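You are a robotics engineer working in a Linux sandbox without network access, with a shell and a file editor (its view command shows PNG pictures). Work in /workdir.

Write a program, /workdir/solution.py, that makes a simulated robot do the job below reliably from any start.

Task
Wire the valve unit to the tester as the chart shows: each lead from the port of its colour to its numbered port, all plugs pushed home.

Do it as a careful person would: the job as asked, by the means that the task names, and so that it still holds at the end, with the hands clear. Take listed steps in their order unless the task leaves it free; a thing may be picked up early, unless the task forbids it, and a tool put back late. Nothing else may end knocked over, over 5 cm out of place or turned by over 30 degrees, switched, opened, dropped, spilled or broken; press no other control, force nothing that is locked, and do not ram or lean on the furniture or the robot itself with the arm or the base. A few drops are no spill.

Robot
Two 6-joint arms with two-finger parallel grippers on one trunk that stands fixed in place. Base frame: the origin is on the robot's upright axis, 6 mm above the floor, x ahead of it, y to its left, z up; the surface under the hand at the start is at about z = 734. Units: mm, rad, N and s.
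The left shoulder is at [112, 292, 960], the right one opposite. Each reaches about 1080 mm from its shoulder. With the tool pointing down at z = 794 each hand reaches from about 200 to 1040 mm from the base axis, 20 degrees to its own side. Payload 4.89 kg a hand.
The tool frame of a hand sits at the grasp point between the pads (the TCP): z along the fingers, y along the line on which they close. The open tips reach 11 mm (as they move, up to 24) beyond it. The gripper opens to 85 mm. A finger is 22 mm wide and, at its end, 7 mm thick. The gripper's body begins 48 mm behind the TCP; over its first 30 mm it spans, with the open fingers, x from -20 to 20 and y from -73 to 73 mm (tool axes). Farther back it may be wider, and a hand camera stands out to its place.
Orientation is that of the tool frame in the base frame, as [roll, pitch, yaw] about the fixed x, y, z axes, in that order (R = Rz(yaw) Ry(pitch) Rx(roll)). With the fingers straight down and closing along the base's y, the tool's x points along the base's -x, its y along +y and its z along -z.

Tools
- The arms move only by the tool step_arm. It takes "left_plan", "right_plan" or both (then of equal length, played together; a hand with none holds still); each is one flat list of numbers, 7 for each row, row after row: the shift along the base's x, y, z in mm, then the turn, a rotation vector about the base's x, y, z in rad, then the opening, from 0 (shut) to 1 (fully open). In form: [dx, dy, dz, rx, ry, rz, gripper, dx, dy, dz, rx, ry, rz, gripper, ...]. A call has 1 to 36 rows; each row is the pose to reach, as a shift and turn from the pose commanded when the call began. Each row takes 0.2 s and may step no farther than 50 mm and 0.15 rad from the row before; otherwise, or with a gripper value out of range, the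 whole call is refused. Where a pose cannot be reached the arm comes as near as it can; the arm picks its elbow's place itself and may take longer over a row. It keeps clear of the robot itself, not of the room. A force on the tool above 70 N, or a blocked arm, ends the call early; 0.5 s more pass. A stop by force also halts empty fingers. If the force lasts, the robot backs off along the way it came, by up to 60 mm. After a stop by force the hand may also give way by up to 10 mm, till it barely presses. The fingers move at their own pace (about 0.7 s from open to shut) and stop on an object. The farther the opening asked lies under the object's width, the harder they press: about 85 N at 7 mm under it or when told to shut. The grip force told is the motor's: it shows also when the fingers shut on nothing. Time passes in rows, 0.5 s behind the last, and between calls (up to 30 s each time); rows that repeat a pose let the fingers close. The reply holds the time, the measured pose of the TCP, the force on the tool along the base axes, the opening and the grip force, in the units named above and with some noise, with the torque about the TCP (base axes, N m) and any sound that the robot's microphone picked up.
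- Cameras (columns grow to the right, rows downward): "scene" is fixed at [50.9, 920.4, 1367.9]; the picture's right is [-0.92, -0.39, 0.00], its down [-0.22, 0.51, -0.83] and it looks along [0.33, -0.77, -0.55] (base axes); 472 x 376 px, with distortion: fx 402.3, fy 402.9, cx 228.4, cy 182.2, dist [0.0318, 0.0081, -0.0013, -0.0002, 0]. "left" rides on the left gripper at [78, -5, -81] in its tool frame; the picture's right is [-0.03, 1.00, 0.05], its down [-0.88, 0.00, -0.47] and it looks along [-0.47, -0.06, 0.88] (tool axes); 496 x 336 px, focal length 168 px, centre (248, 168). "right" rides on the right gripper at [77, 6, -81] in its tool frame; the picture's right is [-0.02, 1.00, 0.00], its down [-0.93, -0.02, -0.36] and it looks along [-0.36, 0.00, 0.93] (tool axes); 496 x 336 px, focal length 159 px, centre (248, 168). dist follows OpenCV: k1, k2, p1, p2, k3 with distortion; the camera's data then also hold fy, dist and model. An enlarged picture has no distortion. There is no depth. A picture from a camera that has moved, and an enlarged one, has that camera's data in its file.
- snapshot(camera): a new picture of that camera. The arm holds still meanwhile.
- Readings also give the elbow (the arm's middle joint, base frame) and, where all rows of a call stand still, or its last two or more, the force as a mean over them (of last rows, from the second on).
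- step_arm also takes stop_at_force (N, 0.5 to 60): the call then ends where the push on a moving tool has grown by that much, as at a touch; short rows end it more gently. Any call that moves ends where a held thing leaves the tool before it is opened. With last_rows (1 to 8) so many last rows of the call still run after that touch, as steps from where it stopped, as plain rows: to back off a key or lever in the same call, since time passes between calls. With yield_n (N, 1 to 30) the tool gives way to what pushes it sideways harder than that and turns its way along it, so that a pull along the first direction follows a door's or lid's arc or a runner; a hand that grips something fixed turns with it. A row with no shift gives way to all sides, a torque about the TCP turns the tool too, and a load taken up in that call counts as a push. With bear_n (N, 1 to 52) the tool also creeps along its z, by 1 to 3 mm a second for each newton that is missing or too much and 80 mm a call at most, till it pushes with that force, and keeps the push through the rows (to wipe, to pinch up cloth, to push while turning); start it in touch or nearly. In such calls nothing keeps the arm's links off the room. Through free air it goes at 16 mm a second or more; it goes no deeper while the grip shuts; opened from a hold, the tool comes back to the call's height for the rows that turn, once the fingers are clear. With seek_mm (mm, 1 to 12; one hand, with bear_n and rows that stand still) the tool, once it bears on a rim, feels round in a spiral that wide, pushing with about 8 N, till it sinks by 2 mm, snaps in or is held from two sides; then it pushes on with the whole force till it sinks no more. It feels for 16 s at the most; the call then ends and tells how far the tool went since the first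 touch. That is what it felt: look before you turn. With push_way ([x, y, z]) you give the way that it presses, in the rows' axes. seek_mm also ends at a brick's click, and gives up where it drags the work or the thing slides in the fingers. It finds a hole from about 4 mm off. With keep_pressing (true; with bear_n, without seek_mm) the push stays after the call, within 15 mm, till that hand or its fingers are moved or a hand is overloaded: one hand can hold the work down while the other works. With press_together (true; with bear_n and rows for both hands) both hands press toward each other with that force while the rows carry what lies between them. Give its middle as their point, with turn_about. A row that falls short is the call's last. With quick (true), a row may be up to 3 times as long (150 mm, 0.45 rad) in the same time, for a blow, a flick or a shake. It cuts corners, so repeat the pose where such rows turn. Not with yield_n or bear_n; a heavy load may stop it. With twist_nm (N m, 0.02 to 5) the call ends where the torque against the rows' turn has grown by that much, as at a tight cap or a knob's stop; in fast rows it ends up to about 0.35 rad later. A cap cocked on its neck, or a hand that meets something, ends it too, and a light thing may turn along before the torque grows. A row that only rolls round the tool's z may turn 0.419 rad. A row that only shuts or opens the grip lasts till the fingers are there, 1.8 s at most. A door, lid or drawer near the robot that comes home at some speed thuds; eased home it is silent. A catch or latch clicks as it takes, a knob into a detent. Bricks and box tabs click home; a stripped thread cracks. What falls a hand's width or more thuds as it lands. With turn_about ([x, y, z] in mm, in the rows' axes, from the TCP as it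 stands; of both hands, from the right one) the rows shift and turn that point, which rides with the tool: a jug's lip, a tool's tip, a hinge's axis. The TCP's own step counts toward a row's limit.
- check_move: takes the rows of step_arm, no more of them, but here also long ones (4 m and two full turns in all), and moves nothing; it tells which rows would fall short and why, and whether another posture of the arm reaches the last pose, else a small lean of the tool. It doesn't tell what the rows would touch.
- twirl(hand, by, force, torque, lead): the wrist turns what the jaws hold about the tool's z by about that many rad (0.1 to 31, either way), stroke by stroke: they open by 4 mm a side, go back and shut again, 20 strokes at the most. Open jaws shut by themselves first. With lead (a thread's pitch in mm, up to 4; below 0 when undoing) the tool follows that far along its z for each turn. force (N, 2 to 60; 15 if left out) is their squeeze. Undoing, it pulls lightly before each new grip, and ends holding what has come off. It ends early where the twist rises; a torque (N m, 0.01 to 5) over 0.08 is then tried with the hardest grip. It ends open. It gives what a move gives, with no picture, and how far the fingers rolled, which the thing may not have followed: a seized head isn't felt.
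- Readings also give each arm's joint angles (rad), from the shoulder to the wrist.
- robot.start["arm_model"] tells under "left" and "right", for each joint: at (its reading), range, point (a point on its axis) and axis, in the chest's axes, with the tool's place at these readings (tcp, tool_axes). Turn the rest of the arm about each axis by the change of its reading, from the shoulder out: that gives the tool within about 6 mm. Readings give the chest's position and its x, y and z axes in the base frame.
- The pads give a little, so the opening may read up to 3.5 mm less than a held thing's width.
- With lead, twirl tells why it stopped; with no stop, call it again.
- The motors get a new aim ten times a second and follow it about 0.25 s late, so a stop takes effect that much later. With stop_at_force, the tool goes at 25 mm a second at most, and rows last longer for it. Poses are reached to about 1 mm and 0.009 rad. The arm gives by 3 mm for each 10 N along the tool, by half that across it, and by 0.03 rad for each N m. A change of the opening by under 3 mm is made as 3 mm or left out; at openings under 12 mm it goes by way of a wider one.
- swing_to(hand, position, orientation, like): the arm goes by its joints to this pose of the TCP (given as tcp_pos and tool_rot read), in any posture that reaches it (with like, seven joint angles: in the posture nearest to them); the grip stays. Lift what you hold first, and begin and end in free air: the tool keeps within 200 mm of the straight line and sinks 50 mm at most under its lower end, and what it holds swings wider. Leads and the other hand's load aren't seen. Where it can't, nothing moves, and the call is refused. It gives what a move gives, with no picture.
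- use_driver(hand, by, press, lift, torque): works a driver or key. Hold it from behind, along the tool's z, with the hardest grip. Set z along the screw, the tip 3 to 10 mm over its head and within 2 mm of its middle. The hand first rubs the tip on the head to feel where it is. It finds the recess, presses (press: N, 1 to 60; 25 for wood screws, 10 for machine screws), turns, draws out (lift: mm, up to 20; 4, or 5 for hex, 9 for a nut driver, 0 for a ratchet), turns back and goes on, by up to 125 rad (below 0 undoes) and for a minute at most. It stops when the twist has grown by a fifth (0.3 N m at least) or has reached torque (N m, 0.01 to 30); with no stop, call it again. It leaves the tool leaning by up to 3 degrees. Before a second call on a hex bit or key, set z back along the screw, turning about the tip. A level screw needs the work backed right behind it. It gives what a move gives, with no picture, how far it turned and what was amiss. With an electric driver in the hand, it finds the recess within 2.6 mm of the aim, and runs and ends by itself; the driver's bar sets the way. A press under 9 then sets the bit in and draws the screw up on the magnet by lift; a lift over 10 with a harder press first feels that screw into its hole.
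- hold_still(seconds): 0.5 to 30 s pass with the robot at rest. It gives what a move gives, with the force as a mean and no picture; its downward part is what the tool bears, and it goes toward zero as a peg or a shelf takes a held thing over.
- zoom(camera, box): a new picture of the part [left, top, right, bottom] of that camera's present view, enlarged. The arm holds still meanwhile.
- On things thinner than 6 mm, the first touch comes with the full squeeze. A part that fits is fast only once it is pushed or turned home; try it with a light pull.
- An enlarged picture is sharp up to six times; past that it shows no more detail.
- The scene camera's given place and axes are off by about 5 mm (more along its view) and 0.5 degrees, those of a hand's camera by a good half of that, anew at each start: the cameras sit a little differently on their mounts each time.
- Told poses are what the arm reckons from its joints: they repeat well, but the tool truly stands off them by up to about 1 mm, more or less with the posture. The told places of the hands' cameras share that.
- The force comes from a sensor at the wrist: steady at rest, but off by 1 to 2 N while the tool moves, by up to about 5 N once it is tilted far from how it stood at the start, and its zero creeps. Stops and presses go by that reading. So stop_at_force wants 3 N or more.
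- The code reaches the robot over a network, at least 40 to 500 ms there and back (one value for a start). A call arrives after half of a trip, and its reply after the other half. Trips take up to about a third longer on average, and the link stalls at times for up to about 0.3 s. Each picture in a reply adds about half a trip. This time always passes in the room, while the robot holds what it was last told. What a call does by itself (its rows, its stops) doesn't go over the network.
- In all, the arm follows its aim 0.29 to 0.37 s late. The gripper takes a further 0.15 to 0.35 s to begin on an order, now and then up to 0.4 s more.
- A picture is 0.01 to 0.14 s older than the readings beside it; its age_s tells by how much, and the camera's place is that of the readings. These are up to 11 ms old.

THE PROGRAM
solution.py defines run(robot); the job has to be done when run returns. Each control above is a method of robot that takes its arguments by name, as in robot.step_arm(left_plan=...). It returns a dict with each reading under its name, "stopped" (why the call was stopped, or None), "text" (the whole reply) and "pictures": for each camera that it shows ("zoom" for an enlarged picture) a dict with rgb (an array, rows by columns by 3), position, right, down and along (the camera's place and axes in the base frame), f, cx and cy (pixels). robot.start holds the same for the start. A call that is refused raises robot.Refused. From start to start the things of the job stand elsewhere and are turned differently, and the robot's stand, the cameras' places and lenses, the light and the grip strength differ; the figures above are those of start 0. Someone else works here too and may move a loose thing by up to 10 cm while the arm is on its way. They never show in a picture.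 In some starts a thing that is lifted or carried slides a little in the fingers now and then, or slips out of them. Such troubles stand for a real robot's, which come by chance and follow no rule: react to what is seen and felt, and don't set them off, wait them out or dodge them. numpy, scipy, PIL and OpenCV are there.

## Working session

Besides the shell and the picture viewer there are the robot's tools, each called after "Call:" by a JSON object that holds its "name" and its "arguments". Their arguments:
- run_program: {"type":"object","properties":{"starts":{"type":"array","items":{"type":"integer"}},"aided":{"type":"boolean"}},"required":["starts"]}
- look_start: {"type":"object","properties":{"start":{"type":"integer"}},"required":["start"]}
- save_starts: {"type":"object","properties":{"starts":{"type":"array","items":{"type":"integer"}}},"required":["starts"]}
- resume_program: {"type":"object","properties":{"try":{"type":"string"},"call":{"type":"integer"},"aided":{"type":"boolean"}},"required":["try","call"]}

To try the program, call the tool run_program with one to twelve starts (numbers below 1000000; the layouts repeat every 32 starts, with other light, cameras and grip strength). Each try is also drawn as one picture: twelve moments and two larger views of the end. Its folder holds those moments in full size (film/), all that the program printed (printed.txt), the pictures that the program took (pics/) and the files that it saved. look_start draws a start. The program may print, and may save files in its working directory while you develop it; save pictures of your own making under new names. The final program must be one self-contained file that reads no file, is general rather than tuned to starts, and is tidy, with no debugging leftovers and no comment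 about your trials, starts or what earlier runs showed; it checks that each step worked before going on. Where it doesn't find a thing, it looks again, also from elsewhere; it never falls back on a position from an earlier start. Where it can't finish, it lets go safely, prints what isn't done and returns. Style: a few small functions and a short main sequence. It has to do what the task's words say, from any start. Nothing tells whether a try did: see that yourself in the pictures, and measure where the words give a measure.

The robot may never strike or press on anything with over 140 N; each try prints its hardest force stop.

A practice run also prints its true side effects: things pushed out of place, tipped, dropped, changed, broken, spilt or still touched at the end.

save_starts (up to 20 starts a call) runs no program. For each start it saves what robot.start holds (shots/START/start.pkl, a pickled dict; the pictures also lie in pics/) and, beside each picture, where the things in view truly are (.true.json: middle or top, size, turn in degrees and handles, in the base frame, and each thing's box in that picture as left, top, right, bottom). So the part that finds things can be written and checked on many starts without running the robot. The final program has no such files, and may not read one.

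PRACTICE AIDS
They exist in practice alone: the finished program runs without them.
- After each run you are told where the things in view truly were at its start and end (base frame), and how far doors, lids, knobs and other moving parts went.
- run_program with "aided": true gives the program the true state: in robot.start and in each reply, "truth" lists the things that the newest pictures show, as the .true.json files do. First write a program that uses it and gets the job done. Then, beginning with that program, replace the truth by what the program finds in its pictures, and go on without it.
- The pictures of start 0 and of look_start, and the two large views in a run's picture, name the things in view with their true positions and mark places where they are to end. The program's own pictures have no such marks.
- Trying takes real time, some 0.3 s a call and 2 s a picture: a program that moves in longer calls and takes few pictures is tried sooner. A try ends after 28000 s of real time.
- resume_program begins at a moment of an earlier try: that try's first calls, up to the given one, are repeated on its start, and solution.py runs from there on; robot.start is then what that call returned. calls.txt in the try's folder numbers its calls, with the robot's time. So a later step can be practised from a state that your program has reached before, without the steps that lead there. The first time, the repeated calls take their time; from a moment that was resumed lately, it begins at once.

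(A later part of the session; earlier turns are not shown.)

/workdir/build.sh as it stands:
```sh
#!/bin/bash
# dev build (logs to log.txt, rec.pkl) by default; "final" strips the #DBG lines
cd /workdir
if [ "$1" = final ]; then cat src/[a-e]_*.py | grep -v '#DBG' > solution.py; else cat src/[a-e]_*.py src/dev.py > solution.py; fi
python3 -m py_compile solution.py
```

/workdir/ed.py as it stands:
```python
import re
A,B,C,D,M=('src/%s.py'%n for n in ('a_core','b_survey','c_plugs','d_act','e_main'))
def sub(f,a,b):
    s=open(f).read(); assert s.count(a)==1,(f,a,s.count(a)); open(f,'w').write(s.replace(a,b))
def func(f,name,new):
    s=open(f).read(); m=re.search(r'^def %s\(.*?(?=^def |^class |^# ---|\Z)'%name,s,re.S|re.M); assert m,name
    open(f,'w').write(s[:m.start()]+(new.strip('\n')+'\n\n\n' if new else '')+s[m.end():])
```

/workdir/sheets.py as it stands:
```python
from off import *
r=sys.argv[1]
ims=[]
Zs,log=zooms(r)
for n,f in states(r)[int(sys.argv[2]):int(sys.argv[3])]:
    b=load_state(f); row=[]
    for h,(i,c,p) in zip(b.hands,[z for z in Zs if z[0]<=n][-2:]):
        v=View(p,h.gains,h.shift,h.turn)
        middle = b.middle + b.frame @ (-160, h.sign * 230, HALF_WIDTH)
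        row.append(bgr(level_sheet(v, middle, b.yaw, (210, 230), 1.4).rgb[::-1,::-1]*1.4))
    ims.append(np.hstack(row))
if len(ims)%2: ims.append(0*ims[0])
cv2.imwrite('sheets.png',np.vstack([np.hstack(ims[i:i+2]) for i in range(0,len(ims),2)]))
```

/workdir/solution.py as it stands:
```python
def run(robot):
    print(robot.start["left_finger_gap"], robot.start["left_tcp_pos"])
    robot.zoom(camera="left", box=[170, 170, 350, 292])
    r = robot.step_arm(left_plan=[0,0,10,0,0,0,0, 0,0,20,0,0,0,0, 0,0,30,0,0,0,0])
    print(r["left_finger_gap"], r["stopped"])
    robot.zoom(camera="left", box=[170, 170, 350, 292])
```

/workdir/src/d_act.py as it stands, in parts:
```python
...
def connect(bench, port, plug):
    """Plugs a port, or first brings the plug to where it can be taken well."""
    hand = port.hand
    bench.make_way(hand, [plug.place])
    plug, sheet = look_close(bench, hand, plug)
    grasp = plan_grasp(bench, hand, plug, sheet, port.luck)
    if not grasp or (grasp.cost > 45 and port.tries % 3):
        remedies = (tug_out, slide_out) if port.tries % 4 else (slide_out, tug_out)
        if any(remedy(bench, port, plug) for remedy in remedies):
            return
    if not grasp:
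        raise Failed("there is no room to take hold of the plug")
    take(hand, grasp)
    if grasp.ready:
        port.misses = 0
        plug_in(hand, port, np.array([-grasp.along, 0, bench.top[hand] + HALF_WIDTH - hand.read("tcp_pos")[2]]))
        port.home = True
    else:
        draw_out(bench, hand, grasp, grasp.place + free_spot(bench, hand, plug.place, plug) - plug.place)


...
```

```bash
cd /workdir && python3 sheets.py runs/042_start110 0 4; sed -n '/#53 /,/#62 /p' runs/042_start110/log.txt | cut -c1-170; grep -A8 "^tug" runs/042*/log.txt | grep "F6\|gap" | cut -c1-150 | head -40
```

```text
  #53 F 69.6 l [470.0, 333.9, 879.4] [-3.142, 0.0, 3.08] [0.4, 0.5, -0.4] 14.8 0.1  
  #54 F 71.0 l [469.5, 333.6, 771.6] [-3.141, 0.0, 3.079] [0.2, 0.1, -0.2] 14.8 0.2  
  #55 F5 74.4 l [469.8, 333.5, 758.8] [3.141, 0.0, 3.081] [0.3, 0.6, 0.3] 14.8 0.0 stopped in row 14 (left hand): the force on the tool changed by as much as was asked; t
bench 734.3 734.5311874809636
  #56 F 76.1 r [434.8, -224.8, 878.9] [-3.14, -0.005, 3.079] [0.9, -0.1, 0.3] 14.8 0.0  
  #57 F 77.5 r [435.3, -225.8, 770.7] [-3.141, -0.003, 3.079] [0.5, 0.1, 0.4] 14.8 0.1  
  #58 F5 80.7 r [436.4, -225.5, 758.9] [-3.142, -0.002, 3.079] [0.6, -0.2, 0.9] 14.8 0.0 stopped in row 13 (right hand): the force on the tool changed by as much as was a
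bench 734.4 734.5311874809636
  #59 F 82.1 l [469.2, 333.6, 874.4] [3.141, 0.001, 3.081] [-0.1, 0.1, -0.3] 14.8 0.0  
  #60 F 84.3 l [450.8, 355.0, 1034.8] [-3.138, -0.082, 3.079] [0.0, -0.2, -0.2] 85.1 0.1  
  #61 F 85.6 r [435.2, -225.2, 874.2] [-3.142, -0.002, 3.079] [0.7, -0.3, -0.6] 14.8 0.1  
  #62 F 87.8 r [413.7, -244.1, 1034.9] [-3.14, -0.078, 3.079] [0.4, -0.2, -0.2] 85.1 0.0  
runs/042_start110/log.txt-  #71 F6 105.2 l [541.0, 23.7, 762.5] [3.14, 0.0, -1.625] [-0.1, 0.7, 1.1] 21.7 0.2 stopped in row 11 (left hand): the force
runs/042_start110/log.txt-gap 0.0
runs/042_start110/log.txt-  #88 F6 136.1 l [540.4, 31.4, 762.2] [3.14, -0.002, -1.644] [0.0, 0.7, 1.1] 22.0 0.6 stopped in row 12 (left hand): the for
runs/042_start110/log.txt-gap 0.0
runs/042_start110/log.txt-  #105 F6 166.9 l [540.6, 17.3, 764.5] [3.142, -0.304, -1.621] [-0.5, 1.5, 1.5] 22.0 0.4 stopped in row 11 (left hand): the 
runs/042_start110/log.txt-gap 0.0
runs/042_start22/log.txt-  #71 F6 108.8 l [577.3, -21.5, 756.2] [-3.14, 0.0, -2.1] [-0.4, 0.3, 0.3] 21.6 0.0  
runs/042_start22/log.txt-gap 3.1
runs/042_start22/log.txt-  #115 F6 199.0 l [455.4, 155.7, 756.9] [-3.138, 0.002, -2.231] [0.1, 0.2, 0.7] 22.1 0.0  
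runs/042_start22/log.txt-gap 3.1
runs/042_start265/log.txt-  #282 F6 509.6 l [464.4, 356.8, 767.7] [-3.134, 0.0, -1.819] [-2.0, 0.6, 5.1] 22.0 0.0  
runs/042_start265/log.txt-gap 2.8
runs/042_start265/log.txt-  #303 F6 542.9 l [431.2, 269.9, 765.3] [-3.14, 0.0, -1.827] [-0.4, 1.1, -0.2] 21.6 0.1  
runs/042_start265/log.txt-gap 3.2
runs/042_start406/log.txt-  #71 F6 107.4 l [522.6, -102.0, 756.4] [3.136, 0.002, -2.37] [0.3, -0.2, 0.5] 22.0 0.0  
runs/042_start406/log.txt-gap 2.9
runs/042_start406/log.txt-  #187 F6 346.4 l [449.7, 150.8, 756.3] [-3.14, -0.002, -2.217] [0.0, 0.1, 0.3] 21.6 0.0  
runs/042_start406/log.txt-gap 2.9
runs/042_start406/log.txt-  #232 F6 438.2 l [434.2, 116.7, 756.2] [-3.138, -0.002, -2.384] [-0.1, 0.3, 0.7] 22.4 0.0  
runs/042_start406/log.txt-gap 3.3
runs/042_start54/log.txt-  #71 F6 100.3 l [577.8, -18.1, 756.7] [-3.141, -0.002, -2.096] [-0.1, 0.6, -0.2] 21.6 0.1  
runs/042_start54/log.txt-gap 3.2
runs/042_start54/log.txt-  #115 F6 185.6 l [457.1, 155.2, 757.3] [-3.14, -0.003, -2.211] [-0.5, -0.4, -0.2] 22.0 0.1  
runs/042_start54/log.txt-gap 3.6
runs/042_start77/log.txt-  #89 F6 132.6 l [562.1, -29.9, 761.8] [-3.138, 0.0, -1.466] [-0.1, -0.1, 0.2] 22.1 0.0  
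runs/042_start77/log.txt-gap 3.1
runs/042_start87/log.txt-  #71 F6 108.2 r [619.5, 4.5, 770.7] [-3.14, 0.004, 1.351] [0.5, -1.2, 0.9] 21.6 0.0  
runs/042_start87/log.txt-gap 3.2
```

View /workdir/sheets.png

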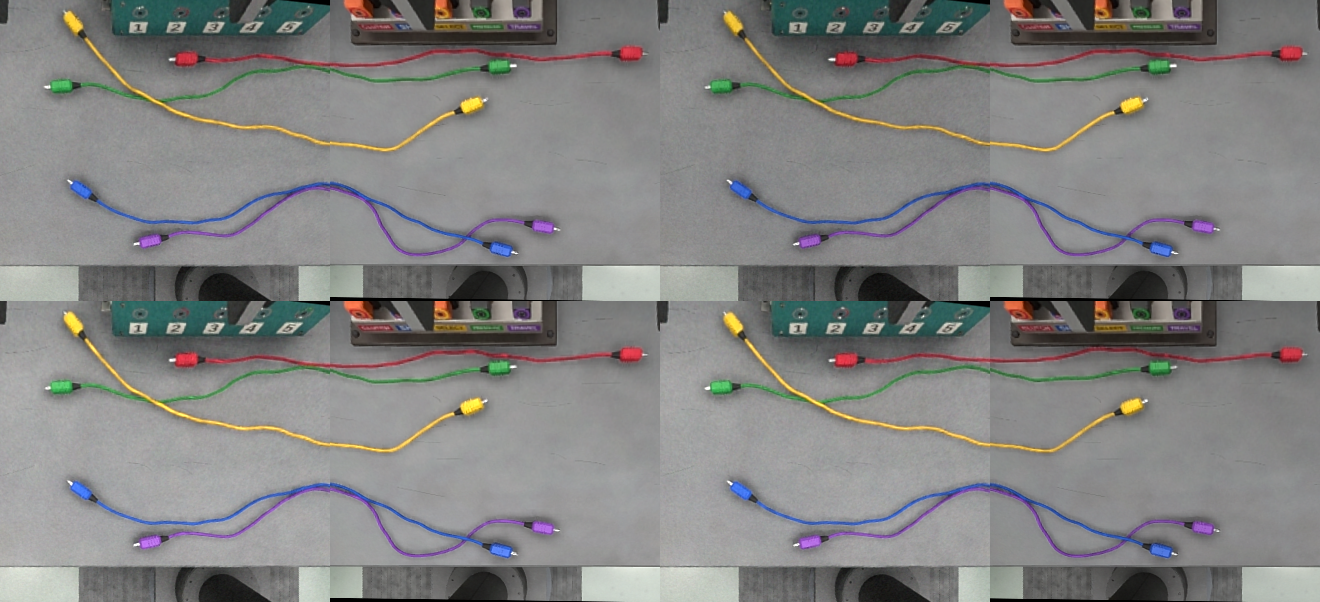

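```bash
cd /workdir && python3 - <<'EOF'
from ed import *
sub(D,"        remedies = (tug_out, slide_out) if port.tries % 4 else (slide_out, tug_out)",
"        gently = port.tries < 4 or port.tries % 2\n        remedies = (tug_out, slide_out) if gently else (slide_out, tug_out)")
EOF
./build.sh final && rm -rf src_bak8 && cp -r src src_bak8 && diff solution_038.py solution.py; awk 'length>120' solution.py; grep -c "DBG\|_keep\|open(" solution.py; cp solution.py solution_043.py
```

```text
950c950,951
<         remedies = (tug_out, slide_out) if port.misses % 2 else (slide_out, tug_out)
---
>         gently = port.tries < 4 or port.tries % 2
>         remedies = (tug_out, slide_out) if gently else (slide_out, tug_out)
0
```

Call:
{"name": "run_program", "arguments": {"starts": [1025,1060,1095,1130,1165,1198,1233,1268,1303,1338,1373,1407], "aided": false}}

```text
start 1025: the program ran to its end; ended at 660 s after 356 calls; force stops 0; side effects: none; picture: runs/043_start1025/film.png
truly, at the start (base frame, mm): red test lead middle [790.0, 159.0, 749.0]; red test plug middle [876.0, 445.0, 754.0], turned -95.0 degrees; red test plug middle [800.0, -142.0, 754.0], turned 92.0 degrees; blue test lead middle [630.0, 153.0, 750.0]; blue test plug middle [742.0, 420.0, 754.0], turned -96.0 degrees; blue test plug middle [530.0, -131.0, 754.0], turned 150.0 degrees; yellow test lead middle [734.0, 53.0, 750.0]; yellow test plug middle [791.0, 336.0, 754.0], turned -68.0 degrees; yellow test plug middle [731.0, -245.0, 754.0], turned -10.0 degrees; green test lead middle [657.0, 9.0, 749.0]; green test plug middle [732.0, 300.0, 754.0], turned -102.0 degrees; green test plug middle [646.0, -294.0, 754.0], turned -75.0 degrees; purple test lead middle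 [607.0, 89.0, 749.0]; purple test plug middle [629.0, 374.0, 754.0], turned -108.0 degrees; purple test plug middle [594.0, -206.0, 754.0], turned -45.0 degrees
truly, at the end (base frame, mm): red test lead middle [695.0, 166.0, 767.0]; red test plug middle [853.0, 292.0, 802.0], turned 3.0 degrees; red test plug middle [830.0, 3.0, 802.0], turned 167.0 degrees; blue test lead middle [687.0, 106.0, 768.0]; blue test plug middle [845.0, 192.0, 802.0], turned -16.0 degrees; blue test plug middle [826.0, -47.0, 803.0], turned 121.0 degrees; yellow test lead middle [727.0, 130.0, 765.0]; yellow test plug middle [857.0, 342.0, 802.0], turned 14.0 degrees; yellow test plug middle [822.0, -97.0, 802.0], turned 173.0 degrees; green test lead middle [686.0, 1.0, 767.0]; green test plug middle [841.0, 142.0, 802.0], turned -35.0 degrees; green test plug middle [819.0, -147.0, 802.0], turned 180.0 degrees; purple test lead middle [713.0, 34.0, 776.0]; purple test plug middle [849.0, 242.0, 802.0], turned -1.0 degrees; purple test plug middle [815.0, -197.0, 802.0], turned 171.0 degrees
All five leads are wired as the chart shows.

start 1060: the program ran to its end; ended at 733 s after 353 calls; force stops 0; side effects: none; picture: runs/043_start1060/film.png
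truly, at the start (base frame, mm): red test lead middle [479.0, 17.0, 750.0]; red test plug middle [498.0, 325.0, 752.0], turned -105.0 degrees; red test plug middle [418.0, -280.0, 752.0], turned -97.0 degrees; blue test lead middle [402.0, 65.0, 749.0]; blue test plug middle [347.0, 375.0, 752.0], turned -72.0 degrees; blue test plug middle [461.0, -244.0, 752.0], turned -80.0 degrees; yellow test lead middle [582.0, 47.0, 750.0]; yellow test plug middle [571.0, 353.0, 752.0], turned -105.0 degrees; yellow test plug middle [635.0, -253.0, 752.0], turned -107.0 degrees; green test lead middle [567.0, 147.0, 747.0]; green test plug middle [557.0, 455.0, 752.0], turned 50.0 degrees; green test plug middle [541.0, -157.0, 752.0], turned -74.0 degrees; purple test lead middle [437.0, 157.0, 748.0]; purple test plug middle [383.0, 429.0, 752.0], turned -138.0 degrees; purple test plug middle [399.0, -118.0, 752.0], turned -41.0 degrees
truly, at the end (base frame, mm): red test lead middle [511.0, 160.0, 764.0]; red test plug middle [617.0, 366.0, 800.0], turned 1.0 degrees; red test plug middle [631.0, 76.0, 800.0], turned 101.0 degrees; blue test lead middle [508.0, 98.0, 770.0]; blue test plug middle [622.0, 266.0, 800.0], turned 7.0 degrees; blue test plug middle [633.0, 26.0, 800.0], turned -176.0 degrees; yellow test lead middle [526.0, 170.0, 768.0]; yellow test plug middle [615.0, 416.0, 800.0], turned 89.0 degrees; yellow test plug middle [635.0, -23.0, 800.0], turned 155.0 degrees; green test lead middle [502.0, 112.0, 764.0]; green test plug middle [624.0, 216.0, 800.0], turned -4.0 degrees; green test plug middle [638.0, -73.0, 800.0], turned -148.0 degrees; purple test lead middle [513.0, 103.0, 766.0]; purple test plug middle [619.0, 316.0, 800.0], turned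 -15.0 degrees; purple test plug middle [640.0, -123.0, 800.0], turned 94.0 degrees
All five leads are wired as the chart shows.

start 1095: the program ran to its end; ended at 770 s after 364 calls; force stops 0; side effects: none; picture: runs/043_start1095/film.png
truly, at the start (base frame, mm): red test lead middle [455.0, 114.0, 735.0]; red test plug middle [399.0, 416.0, 740.0], turned -151.0 degrees; red test plug middle [389.0, -172.0, 740.0], turned -118.0 degrees; blue test lead middle [356.0, 197.0, 735.0]; blue test plug middle [302.0, 491.0, 740.0], turned -62.0 degrees; blue test plug middle [375.0, -95.0, 740.0], turned -93.0 degrees; yellow test lead middle [502.0, 11.0, 735.0]; yellow test plug middle [533.0, 296.0, 740.0], turned -96.0 degrees; yellow test plug middle [464.0, -285.0, 740.0], turned -67.0 degrees; green test lead middle [393.0, -2.0, 737.0]; green test plug middle [374.0, 293.0, 740.0], turned -96.0 degrees; green test plug middle [441.0, -303.0, 740.0], turned -167.0 degrees; purple test lead middle [296.0, 117.0, 735.0]; purple test plug middle [284.0, 409.0, 740.0], turned -133.0 degrees; purple test plug middle [334.0, -147.0, 740.0], turned -51.0 degrees; lead chart middle [808.0, -54.0, 896.0], turned -103.0 degrees
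truly, at the end (base frame, mm): red test lead middle [487.0, 144.0, 753.0]; red test plug middle [578.0, 286.0, 788.0], turned -179.0 degrees; red test plug middle [563.0, -3.0, 788.0], turned 97.0 degrees; blue test lead middle [416.0, 102.0, 754.0]; blue test plug middle [573.0, 187.0, 788.0], turned -166.0 degrees; blue test plug middle [561.0, -53.0, 788.0], turned 124.0 degrees; yellow test lead middle [466.0, 112.0, 752.0]; yellow test plug middle [581.0, 336.0, 788.0], turned -48.0 degrees; yellow test plug middle [558.0, -103.0, 788.0], turned 98.0 degrees; green test lead middle [419.0, 0.0, 753.0]; green test plug middle [571.0, 137.0, 788.0], turned -6.0 degrees; green test plug middle [555.0, -153.0, 788.0], turned 129.0 degrees; purple test lead middle [446.0, 23.0, 761.0]; purple test plug middle [576.0, 236.0, 788.0], turned -29.0 degrees; purple test plug middle [553.0, -203.0, 788.0], turned 96.0 degrees
All five leads are wired as the chart shows.

start 1130: the program ran to its end; ended at 773 s after 398 calls; force stops 0; side effects: none; picture: runs/043_start1130/film.png
truly, at the start (base frame, mm): red test lead middle [532.0, 87.0, 750.0]; red test plug middle [453.0, 383.0, 755.0], turned 54.0 degrees; red test plug middle [613.0, -210.0, 755.0], turned -142.0 degrees; blue test lead middle [367.0, -34.0, 751.0]; blue test plug middle [437.0, 240.0, 755.0], turned -55.0 degrees; blue test plug middle [429.0, -305.0, 755.0], turned -105.0 degrees; yellow test lead middle [564.0, -9.0, 751.0]; yellow test plug middle [556.0, 303.0, 755.0], turned 163.0 degrees; yellow test plug middle [602.0, -318.0, 755.0], turned -16.0 degrees; green test lead middle [528.0, 58.0, 751.0]; green test plug middle [492.0, 357.0, 755.0], turned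 -98.0 degrees; green test plug middle [569.0, -243.0, 755.0], turned -84.0 degrees; purple test lead middle [400.0, 88.0, 751.0]; purple test plug middle [337.0, 378.0, 755.0], turned -28.0 degrees; purple test plug middle [435.0, -213.0, 755.0], turned -47.0 degrees; lead chart middle [870.0, 149.0, 900.0], turned -88.0 degrees
truly, at the end (base frame, mm): red test lead middle [478.0, 162.0, 767.0]; red test plug middle [568.0, 307.0, 803.0], turned 22.0 degrees; red test plug middle [599.0, 18.0, 803.0], turned 132.0 degrees; blue test lead middle [444.0, 77.0, 768.0]; blue test plug middle [578.0, 207.0, 803.0], turned 94.0 degrees; blue test plug middle [604.0, -31.0, 803.0], turned 162.0 degrees; yellow test lead middle [492.0, 102.0, 769.0]; yellow test plug middle [563.0, 356.0, 803.0], turned -83.0 degrees; yellow test plug middle [609.0, -81.0, 803.0], turned 175.0 degrees; green test lead middle [486.0, 42.0, 769.0]; green test plug middle [584.0, 158.0, 803.0], turned 64.0 degrees; green test plug middle [615.0, -131.0, 803.0], turned -155.0 degrees; purple test lead middle [481.0, 29.0, 769.0]; purple test plug middle [573.0, 257.0, 803.0], turned 55.0 degrees; purple test plug middle [620.0, -181.0, 803.0], turned -112.0 degrees
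All five leads are wired as the chart shows.

start 1165: the program ran to its end; ended at 848 s after 382 calls; force stops 0; side effects: none; picture: runs/043_start1165/film.png
truly, at the start (base frame, mm): red test lead middle [553.0, 88.0, 742.0]; red test plug middle [551.0, 402.0, 745.0], turned -113.0 degrees; red test plug middle [578.0, -225.0, 745.0], turned -46.0 degrees; blue test lead middle [338.0, -70.0, 739.0]; blue test plug middle [347.0, 215.0, 745.0], turned 74.0 degrees; blue test plug middle [407.0, -370.0, 745.0], turned -23.0 degrees; yellow test lead middle [561.0, -97.0, 741.0]; yellow test plug middle [611.0, 213.0, 745.0], turned -104.0 degrees; yellow test plug middle [526.0, -409.0, 745.0], turned -31.0 degrees; green test lead middle [547.0, 60.0, 742.0]; green test plug middle [568.0, 337.0, 745.0], turned -64.0 degrees; green test plug middle [498.0, -236.0, 745.0], turned -87.0 degrees; purple test lead middle [484.0, 25.0, 740.0]; purple test plug middle [470.0, 294.0, 745.0], turned -82.0 degrees; purple test plug middle [421.0, -243.0, 745.0], turned -99.0 degrees
truly, at the end (base frame, mm): red test lead middle [497.0, 74.0, 758.0]; red test plug middle [620.0, 212.0, 793.0], turned 47.0 degrees; red test plug middle [612.0, -78.0, 793.0], turned 109.0 degrees; blue test lead middle [458.0, -2.0, 759.0]; blue test plug middle [617.0, 112.0, 793.0], turned 50.0 degrees; blue test plug middle [611.0, -128.0, 793.0], turned 129.0 degrees; yellow test lead middle [504.0, 27.0, 759.0]; yellow test plug middle [621.0, 262.0, 793.0], turned -8.0 degrees; yellow test plug middle [610.0, -178.0, 793.0], turned 173.0 degrees; green test lead middle [500.0, -39.0, 761.0]; green test plug middle [616.0, 62.0, 793.0], turned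 68.0 degrees; green test plug middle [608.0, -228.0, 793.0], turned -91.0 degrees; purple test lead middle [498.0, -43.0, 759.0]; purple test plug middle [618.0, 162.0, 793.0], turned -5.0 degrees; purple test plug middle [607.0, -278.0, 793.0], turned 13.0 degrees
All five leads are wired as the chart shows.

start 1198: the program ran to its end; ended at 881 s after 468 calls; force stops 1, the hardest at 73 N; side effects: none; picture: runs/043_start1198/film.png
truly, at the start (base frame, mm): red test lead middle [548.0, -60.0, 737.0]; red test plug middle [563.0, 255.0, 742.0], turned -35.0 degrees; red test plug middle [533.0, -374.0, 742.0], turned -40.0 degrees; blue test lead middle [340.0, 117.0, 737.0]; blue test plug middle [392.0, 412.0, 742.0], turned -78.0 degrees; blue test plug middle [269.0, -177.0, 742.0], turned -46.0 degrees; yellow test lead middle [478.0, 147.0, 738.0]; yellow test plug middle [626.0, 407.0, 742.0], turned -158.0 degrees; yellow test plug middle [475.0, -149.0, 742.0], turned -31.0 degrees; green test lead middle [525.0, 122.0, 737.0]; green test plug middle [536.0, 432.0, 742.0], turned -120.0 degrees; green test plug middle [525.0, -190.0, 742.0], turned -61.0 degrees; purple test lead middle [320.0, 44.0, 737.0]; purple test plug middle [305.0, 344.0, 742.0], turned -135.0 degrees; purple test plug middle [301.0, -256.0, 742.0], turned -40.0 degrees; lead chart middle [803.0, -94.0, 899.0], turned -100.0 degrees
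truly, at the end (base frame, mm): red test lead middle [481.0, 94.0, 762.0]; red test plug middle [586.0, 267.0, 790.0], turned -91.0 degrees; red test plug middle [569.0, -23.0, 790.0], turned 38.0 degrees; blue test lead middle [418.0, 63.0, 757.0]; blue test plug middle [580.0, 167.0, 790.0], turned -6.0 degrees; blue test plug middle [566.0, -73.0, 790.0], turned 152.0 degrees; yellow test lead middle [463.0, 106.0, 755.0]; yellow test plug middle [589.0, 317.0, 791.0], turned 160.0 degrees; yellow test plug middle [563.0, -123.0, 790.0], turned 149.0 degrees; green test lead middle [463.0, 40.0, 757.0]; green test plug middle [577.0, 117.0, 790.0], turned 91.0 degrees; green test plug middle [560.0, -173.0, 790.0], turned -93.0 degrees; purple test lead middle [455.0, 3.0, 756.0]; purple test plug middle [583.0, 217.0, 790.0], turned -3.0 degrees; purple test plug middle [557.0, -222.0, 790.0], turned -177.0 degrees
The red plug for the tester needs another go: the fingers did not get a clean hold.
The red plug for the tester needs another go: the fingers did not get a clean hold.
The red plug for the tester needs another go: the fingers did not get a clean hold.
All five leads are wired as the chart shows.

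start 1233: the program ran to its end; ended at 717 s after 366 calls; force stops 0; side effects: none; picture: runs/043_start1233/film.png
truly, at the start (base frame, mm): red test lead middle [380.0, 33.0, 740.0]; red test plug middle [348.0, 316.0, 745.0], turned -103.0 degrees; red test plug middle [381.0, -256.0, 745.0], turned -57.0 degrees; blue test lead middle [248.0, 6.0, 740.0]; blue test plug middle [308.0, 306.0, 745.0], turned -100.0 degrees; blue test plug middle [324.0, -256.0, 745.0], turned -67.0 degrees; yellow test lead middle [470.0, 118.0, 741.0]; yellow test plug middle [475.0, 427.0, 745.0], turned -121.0 degrees; yellow test plug middle [481.0, -191.0, 745.0], turned -28.0 degrees; green test lead middle [457.0, 33.0, 740.0]; green test plug middle [427.0, 341.0, 745.0], turned -115.0 degrees; green test plug middle [444.0, -277.0, 745.0], turned 93.0 degrees; purple test lead middle [295.0, 147.0, 740.0]; purple test plug middle [277.0, 451.0, 745.0], turned -135.0 degrees; purple test plug middle [320.0, -148.0, 745.0], turned -57.0 degrees; lead chart middle [771.0, 143.0, 899.0], turned -88.0 degrees
truly, at the end (base frame, mm): red test lead middle [391.0, 131.0, 757.0]; red test plug middle [503.0, 316.0, 794.0], turned 166.0 degrees; red test plug middle [507.0, 26.0, 793.0], turned 169.0 degrees; blue test lead middle [352.0, 89.0, 756.0]; blue test plug middle [505.0, 216.0, 793.0], turned 5.0 degrees; blue test plug middle [508.0, -24.0, 793.0], turned -174.0 degrees; yellow test lead middle [395.0, 148.0, 757.0]; yellow test plug middle [503.0, 366.0, 794.0], turned -178.0 degrees; yellow test plug middle [509.0, -74.0, 793.0], turned -173.0 degrees; green test lead middle [393.0, 15.0, 758.0]; green test plug middle [506.0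, 166.0, 793.0], turned 56.0 degrees; green test plug middle [509.0, -124.0, 793.0], turned -172.0 degrees; purple test lead middle [391.0, 53.0, 766.0]; purple test plug middle [504.0, 266.0, 793.0], turned 9.0 degrees; purple test plug middle [510.0, -174.0, 793.0], turned 77.0 degrees
All five leads are wired as the chart shows.

start 1268: the program ran to its end; ended at 777 s after 394 calls; force stops 0; side effects: none; picture: runs/043_start1268/film.png
truly, at the start (base frame, mm): red test lead middle [472.0, 41.0, 749.0]; red test plug middle [541.0, 340.0, 753.0], turned -73.0 degrees; red test plug middle [464.0, -268.0, 753.0], turned -96.0 degrees; blue test lead middle [348.0, 57.0, 749.0]; blue test plug middle [357.0, 344.0, 753.0], turned -106.0 degrees; blue test plug middle [276.0, -216.0, 753.0], turned -113.0 degrees; yellow test lead middle [411.0, -117.0, 749.0]; yellow test plug middle [542.0, 133.0, 754.0], turned -151.0 degrees; yellow test plug middle [375.0, -409.0, 753.0], turned -91.0 degrees; green test lead middle [360.0, -118.0, 750.0]; green test plug middle [419.0, 133.0, 754.0], turned -142.0 degrees; green test plug middle [274.0, -383.0, 753.0], turned -127.0 degrees; purple test lead middle [487.0, -9.0, 749.0]; purple test plug middle [436.0, 287.0, 753.0], turned -121.0 degrees; purple test plug middle [530.0, -315.0, 753.0], turned -44.0 degrees; lead chart middle [860.0, -18.0, 910.0], turned -94.0 degrees
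truly, at the end (base frame, mm): red test lead middle [470.0, 58.0, 765.0]; red test plug middle [590.0, 198.0, 802.0], turned -30.0 degrees; red test plug middle [577.0, -92.0, 802.0], turned 154.0 degrees; blue test lead middle [431.0, -2.0, 766.0]; blue test plug middle [585.0, 98.0, 802.0], turned 104.0 degrees; blue test plug middle [575.0, -142.0, 802.0], turned 118.0 degrees; yellow test lead middle [471.0, 26.0, 766.0]; yellow test plug middle [592.0, 247.0, 802.0], turned 11.0 degrees; yellow test plug middle [573.0, -192.0, 802.0], turned 168.0 degrees; green test lead middle [477.0, -115.0, 767.0]; green test plug middle [583.0, 47.0, 802.0], turned -27.0 degrees; green test plug middle [570.0, -242.0, 801.0], turned 177.0 degrees; purple test lead middle [475.0, -52.0, 766.0]; purple test plug middle [588.0, 148.0, 802.0], turned -38.0 degrees; purple test plug middle [569.0, -292.0, 802.0], turned 131.0 degrees
All five leads are wired as the chart shows.

start 1303: the program ran to its end; ended at 667 s after 338 calls; force stops 0; side effects: none; picture: runs/043_start1303/film.png
truly, at the start (base frame, mm): red test lead middle [424.0, -42.0, 749.0]; red test plug middle [527.0, 253.0, 754.0], turned 73.0 degrees; blue test lead middle [376.0, 53.0, 749.0]; blue test plug middle [436.0, 359.0, 754.0], turned -116.0 degrees; blue test plug middle [371.0, -260.0, 754.0], turned -83.0 degrees; yellow test lead middle [659.0, 98.0, 749.0]; yellow test plug middle [670.0, 400.0, 754.0], turned 93.0 degrees; yellow test plug middle [607.0, -207.0, 754.0], turned -51.0 degrees; green test lead middle [424.0, -27.0, 750.0]; green test plug middle [438.0, 287.0, 754.0], turned -43.0 degrees; green test plug middle [411.0, -341.0, 754.0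], turned -135.0 degrees; purple test lead middle [491.0, 63.0, 750.0]; purple test plug middle [506.0, 356.0, 754.0], turned -114.0 degrees; purple test plug middle [455.0, -226.0, 754.0], turned -49.0 degrees; lead chart middle [882.0, -43.0, 903.0], turned -114.0 degrees
truly, at the end (base frame, mm): red test lead middle [507.0, 95.0, 770.0]; red test plug middle [672.0, 242.0, 802.0], turned -3.0 degrees; red test plug middle [640.0, -46.0, 802.0], turned -167.0 degrees; blue test lead middle [501.0, 58.0, 768.0]; blue test plug middle [661.0, 142.0, 802.0], turned 43.0 degrees; blue test plug middle [635.0, -96.0, 802.0], turned 173.0 degrees; yellow test lead middle [546.0, 101.0, 763.0]; yellow test plug middle [678.0, 291.0, 802.0], turned -56.0 degrees; yellow test plug middle [629.0, -146.0, 802.0], turned 170.0 degrees; green test lead middle [493.0, -35.0, 767.0]; green test plug middle [656.0, 93.0, 802.0], turned -18.0 degrees; green test plug middle [624.0, -196.0, 802.0], turned 153.0 degrees; purple test lead middle [529.0, -13.0, 767.0]; purple test plug middle [667.0, 192.0, 802.0], turned -28.0 degrees; purple test plug middle [618.0, -245.0, 802.0], turned -178.0 degrees
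All five leads are wired as the chart shows.

start 1338: the program ran to its end; ended at 667 s after 352 calls; force stops 0; side effects: none; picture: runs/043_start1338/film.png
truly, at the start (base frame, mm): red test lead middle [568.0, 77.0, 740.0]; red test plug middle [496.0, 373.0, 745.0], turned -48.0 degrees; red test plug middle [601.0, -222.0, 745.0], turned -108.0 degrees; blue test lead middle [439.0, -29.0, 741.0]; blue test plug middle [425.0, 266.0, 745.0], turned -88.0 degrees; blue test plug middle [480.0, -321.0, 745.0], turned -61.0 degrees; yellow test lead middle [605.0, 147.0, 744.0]; yellow test plug middle [575.0, 447.0, 745.0], turned -91.0 degrees; yellow test plug middle [680.0, -139.0, 745.0], turned -54.0 degrees; green test lead middle [618.0, -5.0, 741.0]; green test plug middle [625.0, 301.0, 745.0], turned -108.0 degrees; green test plug middle [607.0, -314.0, 745.0], turned -57.0 degrees; purple test lead middle [453.0, 47.0, 741.0]; purple test plug middle [355.0, 316.0, 745.0], turned -118.0 degrees; purple test plug middle [462.0, -239.0, 745.0], turned -76.0 degrees; lead chart middle [932.0, 39.0, 902.0], turned -93.0 degrees
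truly, at the end (base frame, mm): red test lead middle [572.0, 120.0, 760.0]; red test plug middle [653.0, 307.0, 794.0], turned 1.0 degrees; red test plug middle [686.0, 18.0, 794.0], turned 100.0 degrees; blue test lead middle [538.0, 47.0, 759.0]; blue test plug middle [665.0, 207.0, 794.0], turned 18.0 degrees; blue test plug middle [692.0, -31.0, 794.0], turned 103.0 degrees; yellow test lead middle [564.0, 126.0, 760.0]; yellow test plug middle [648.0, 356.0, 794.0], turned -5.0 degrees; yellow test plug middle [697.0, -81.0, 794.0], turned -170.0 degrees; green test lead middle [575.0, -2.0, 759.0]; green test plug middle [670.0, 158.0, 794.0], turned 20.0 degrees; green test plug middle [703.0, -130.0, 794.0], turned -134.0 degrees; purple test lead middle [566.0, 30.0, 762.0]; purple test plug middle [659.0, 257.0, 794.0], turned 16.0 degrees; purple test plug middle [709.0, -180.0, 794.0], turned -88.0 degrees
All five leads are wired as the chart shows.

start 1373: the program ran to its end; ended at 934 s after 442 calls; force stops 0; side effects: none; picture: runs/043_start1373/film.png
truly, at the start (base frame, mm): red test lead middle [453.0, 49.0, 743.0]; red test plug middle [456.0, 325.0, 745.0], turned -138.0 degrees; red test plug middle [614.0, -203.0, 745.0], turned -31.0 degrees; blue test lead middle [329.0, 66.0, 739.0]; blue test plug middle [290.0, 341.0, 744.0], turned -58.0 degrees; blue test plug middle [307.0, -220.0, 744.0], turned -109.0 degrees; yellow test lead middle [486.0, 45.0, 741.0]; yellow test plug middle [486.0, 328.0, 744.0], turned -132.0 degrees; yellow test plug middle [479.0, -235.0, 744.0], turned -43.0 degrees; green test lead middle [468.0, 91.0, 741.0]; green test plug middle [366.0, 388.0, 744.0], turned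 -98.0 degrees; green test plug middle [570.0, -206.0, 744.0], turned 85.0 degrees; purple test lead middle [436.0, 196.0, 741.0]; purple test plug middle [385.0, 505.0, 744.0], turned -126.0 degrees; purple test plug middle [494.0, -111.0, 745.0], turned -77.0 degrees; lead chart middle [830.0, 167.0, 901.0], turned -84.0 degrees
truly, at the end (base frame, mm): red test lead middle [417.0, 171.0, 758.0]; red test plug middle [538.0, 361.0, 793.0], turned -58.0 degrees; red test plug middle [572.0, 73.0, 793.0], turned -160.0 degrees; blue test lead middle [416.0, 105.0, 759.0]; blue test plug middle [550.0, 262.0, 793.0], turned 126.0 degrees; blue test plug middle [578.0, 24.0, 793.0], turned 171.0 degrees; yellow test lead middle [459.0, 161.0, 759.0]; yellow test plug middle [532.0, 411.0, 793.0], turned -7.0 degrees; yellow test plug middle [584.0, -26.0, 793.0], turned 173.0 degrees; green test lead middle [449.0, 82.0, 757.0]; green test plug middle [556.0, 212.0, 793.0], turned 128.0 degrees; green test plug middle [590.0, -76.0, 793.0], turned 113.0 degrees; purple test lead middle [463.0, 100.0, 758.0]; purple test plug middle [544.0, 312.0, 793.0], turned 67.0 degrees; purple test plug middle [596.0, -125.0, 793.0], turned 48.0 degrees
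The red plug for the tester needs another go: the fingers met something on the way down.
The red plug for the tester needs another go: the fingertips slid off the plug.
All five leads are wired as the chart shows.

start 1407: the program ran to its end; ended at 659 s after 352 calls; force stops 0; side effects: none; picture: runs/043_start1407/film.png
truly, at the start (base frame, mm): red test lead middle [471.0, 11.0, 733.0]; red test plug middle [420.0, 310.0, 738.0], turned -9.0 degrees; red test plug middle [411.0, -283.0, 738.0], turned -118.0 degrees; blue test lead middle [384.0, 209.0, 733.0]; blue test plug middle [406.0, 487.0, 738.0], turned -85.0 degrees; blue test plug middle [382.0, -86.0, 738.0], turned -103.0 degrees; yellow test lead middle [501.0, 100.0, 736.0]; yellow test plug middle [597.0, 391.0, 738.0], turned 170.0 degrees; yellow test plug middle [395.0, -185.0, 738.0], turned -23.0 degrees; green test lead middle [524.0, 95.0, 734.0]; green test plug middle [488.0, 394.0, 738.0], turned 151.0 degrees; green test plug middle [518.0, -207.0, 738.0], turned -51.0 degrees; purple test lead middle [351.0, 120.0, 734.0]; purple test plug middle [381.0, 404.0, 738.0], turned 75.0 degrees; purple test plug middle [326.0, -182.0, 738.0], turned -108.0 degrees; lead chart middle [819.0, 44.0, 889.0], turned -105.0 degrees
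truly, at the end (base frame, mm): red test lead middle [447.0, 90.0, 755.0]; red test plug middle [581.0, 283.0, 787.0], turned -95.0 degrees; red test plug middle [555.0, -6.0, 787.0], turned 178.0 degrees; blue test lead middle [427.0, 121.0, 755.0]; blue test plug middle [572.0, 183.0, 787.0], turned 132.0 degrees; blue test plug middle [551.0, -56.0, 787.0], turned -161.0 degrees; yellow test lead middle [451.0, 120.0, 753.0]; yellow test plug middle [586.0, 332.0, 787.0], turned -33.0 degrees; yellow test plug middle [546.0, -106.0, 787.0], turned 142.0 degrees; green test lead middle [434.0, 29.0, 752.0]; green test plug middle [568.0, 133.0, 787.0], turned -75.0 degrees; green test plug middle [541.0, -156.0, 786.0], turned -179.0 degrees; purple test lead middle [438.0, 26.0, 759.0]; purple test plug middle [577.0, 233.0, 786.0], turned -3.0 degrees; purple test plug middle [537.0, -205.0, 787.0], turned 174.0 degrees
All five leads are wired as the chart shows.
```

View /workdir/runs/043_start1198/film.png

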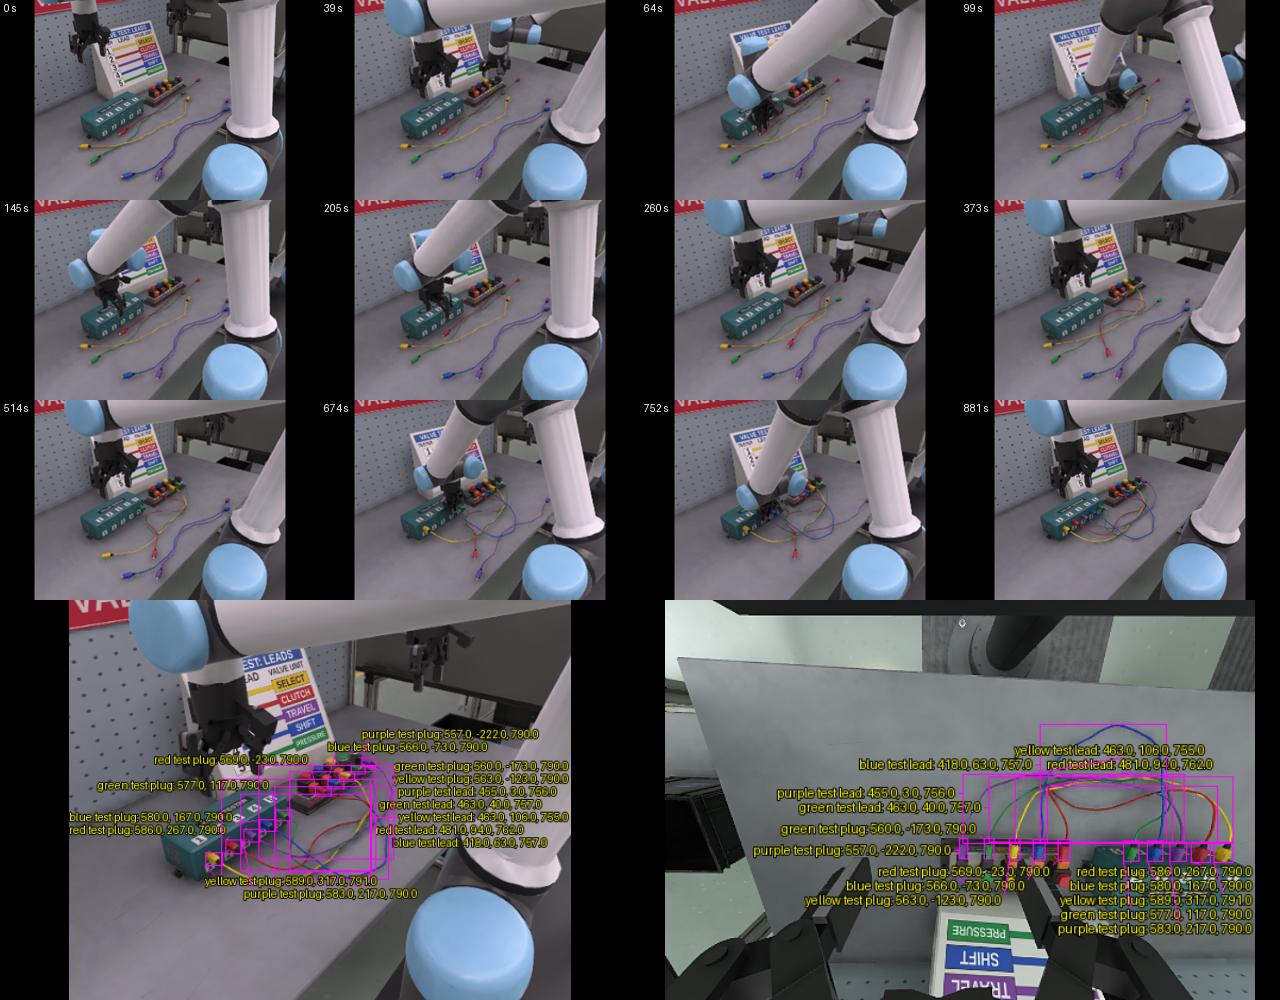

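```bash
cd /workdir && cmp solution.py runs/043_start1198/solution.py && echo "solution.py is the tested file"; grep -n "^import\|^from\|print(" solution.py; awk 'NR>=115&&NR<=130{printf "%s:%.1f:%s ", $1,$2-p,substr($4,1,2)} {p=$2}' runs/043_start1198/calls.txt
```

```text
solution.py is the tested file
2:import functools
3:import itertools
4:from collections import Counter, namedtuple
6:import cv2
7:import numpy as np
8:from scipy import ndimage
9:from scipy.optimize import least_squares, minimize
10:from scipy.signal import find_peaks
11:from scipy.spatial.transform import Rotation
988:        print(f"The {port.colour} plug in the {port.owner} is loose: {trouble}.")
1030:        print(f"The {port.colour} plug for the {port.owner} needs another go: {trouble}.")
1066:                print("All five leads are wired as the chart shows.")
1071:        print(f"Stopped: {trouble}.")
1072:    print(f"Not seen plugged home: {not_done}.")
115:0.8:zo 116:4.1:st 117:0.1:zo 118:1.3:ch 119:3.0:st 120:1.4:st 121:3.1:st 122:1.9:st 123:3.1:st 124:1.2:st 125:0.9:st 126:2.3:st 127:1.3:st 128:1.3:st 129:0.0:zo 130:0.8:zo 
```

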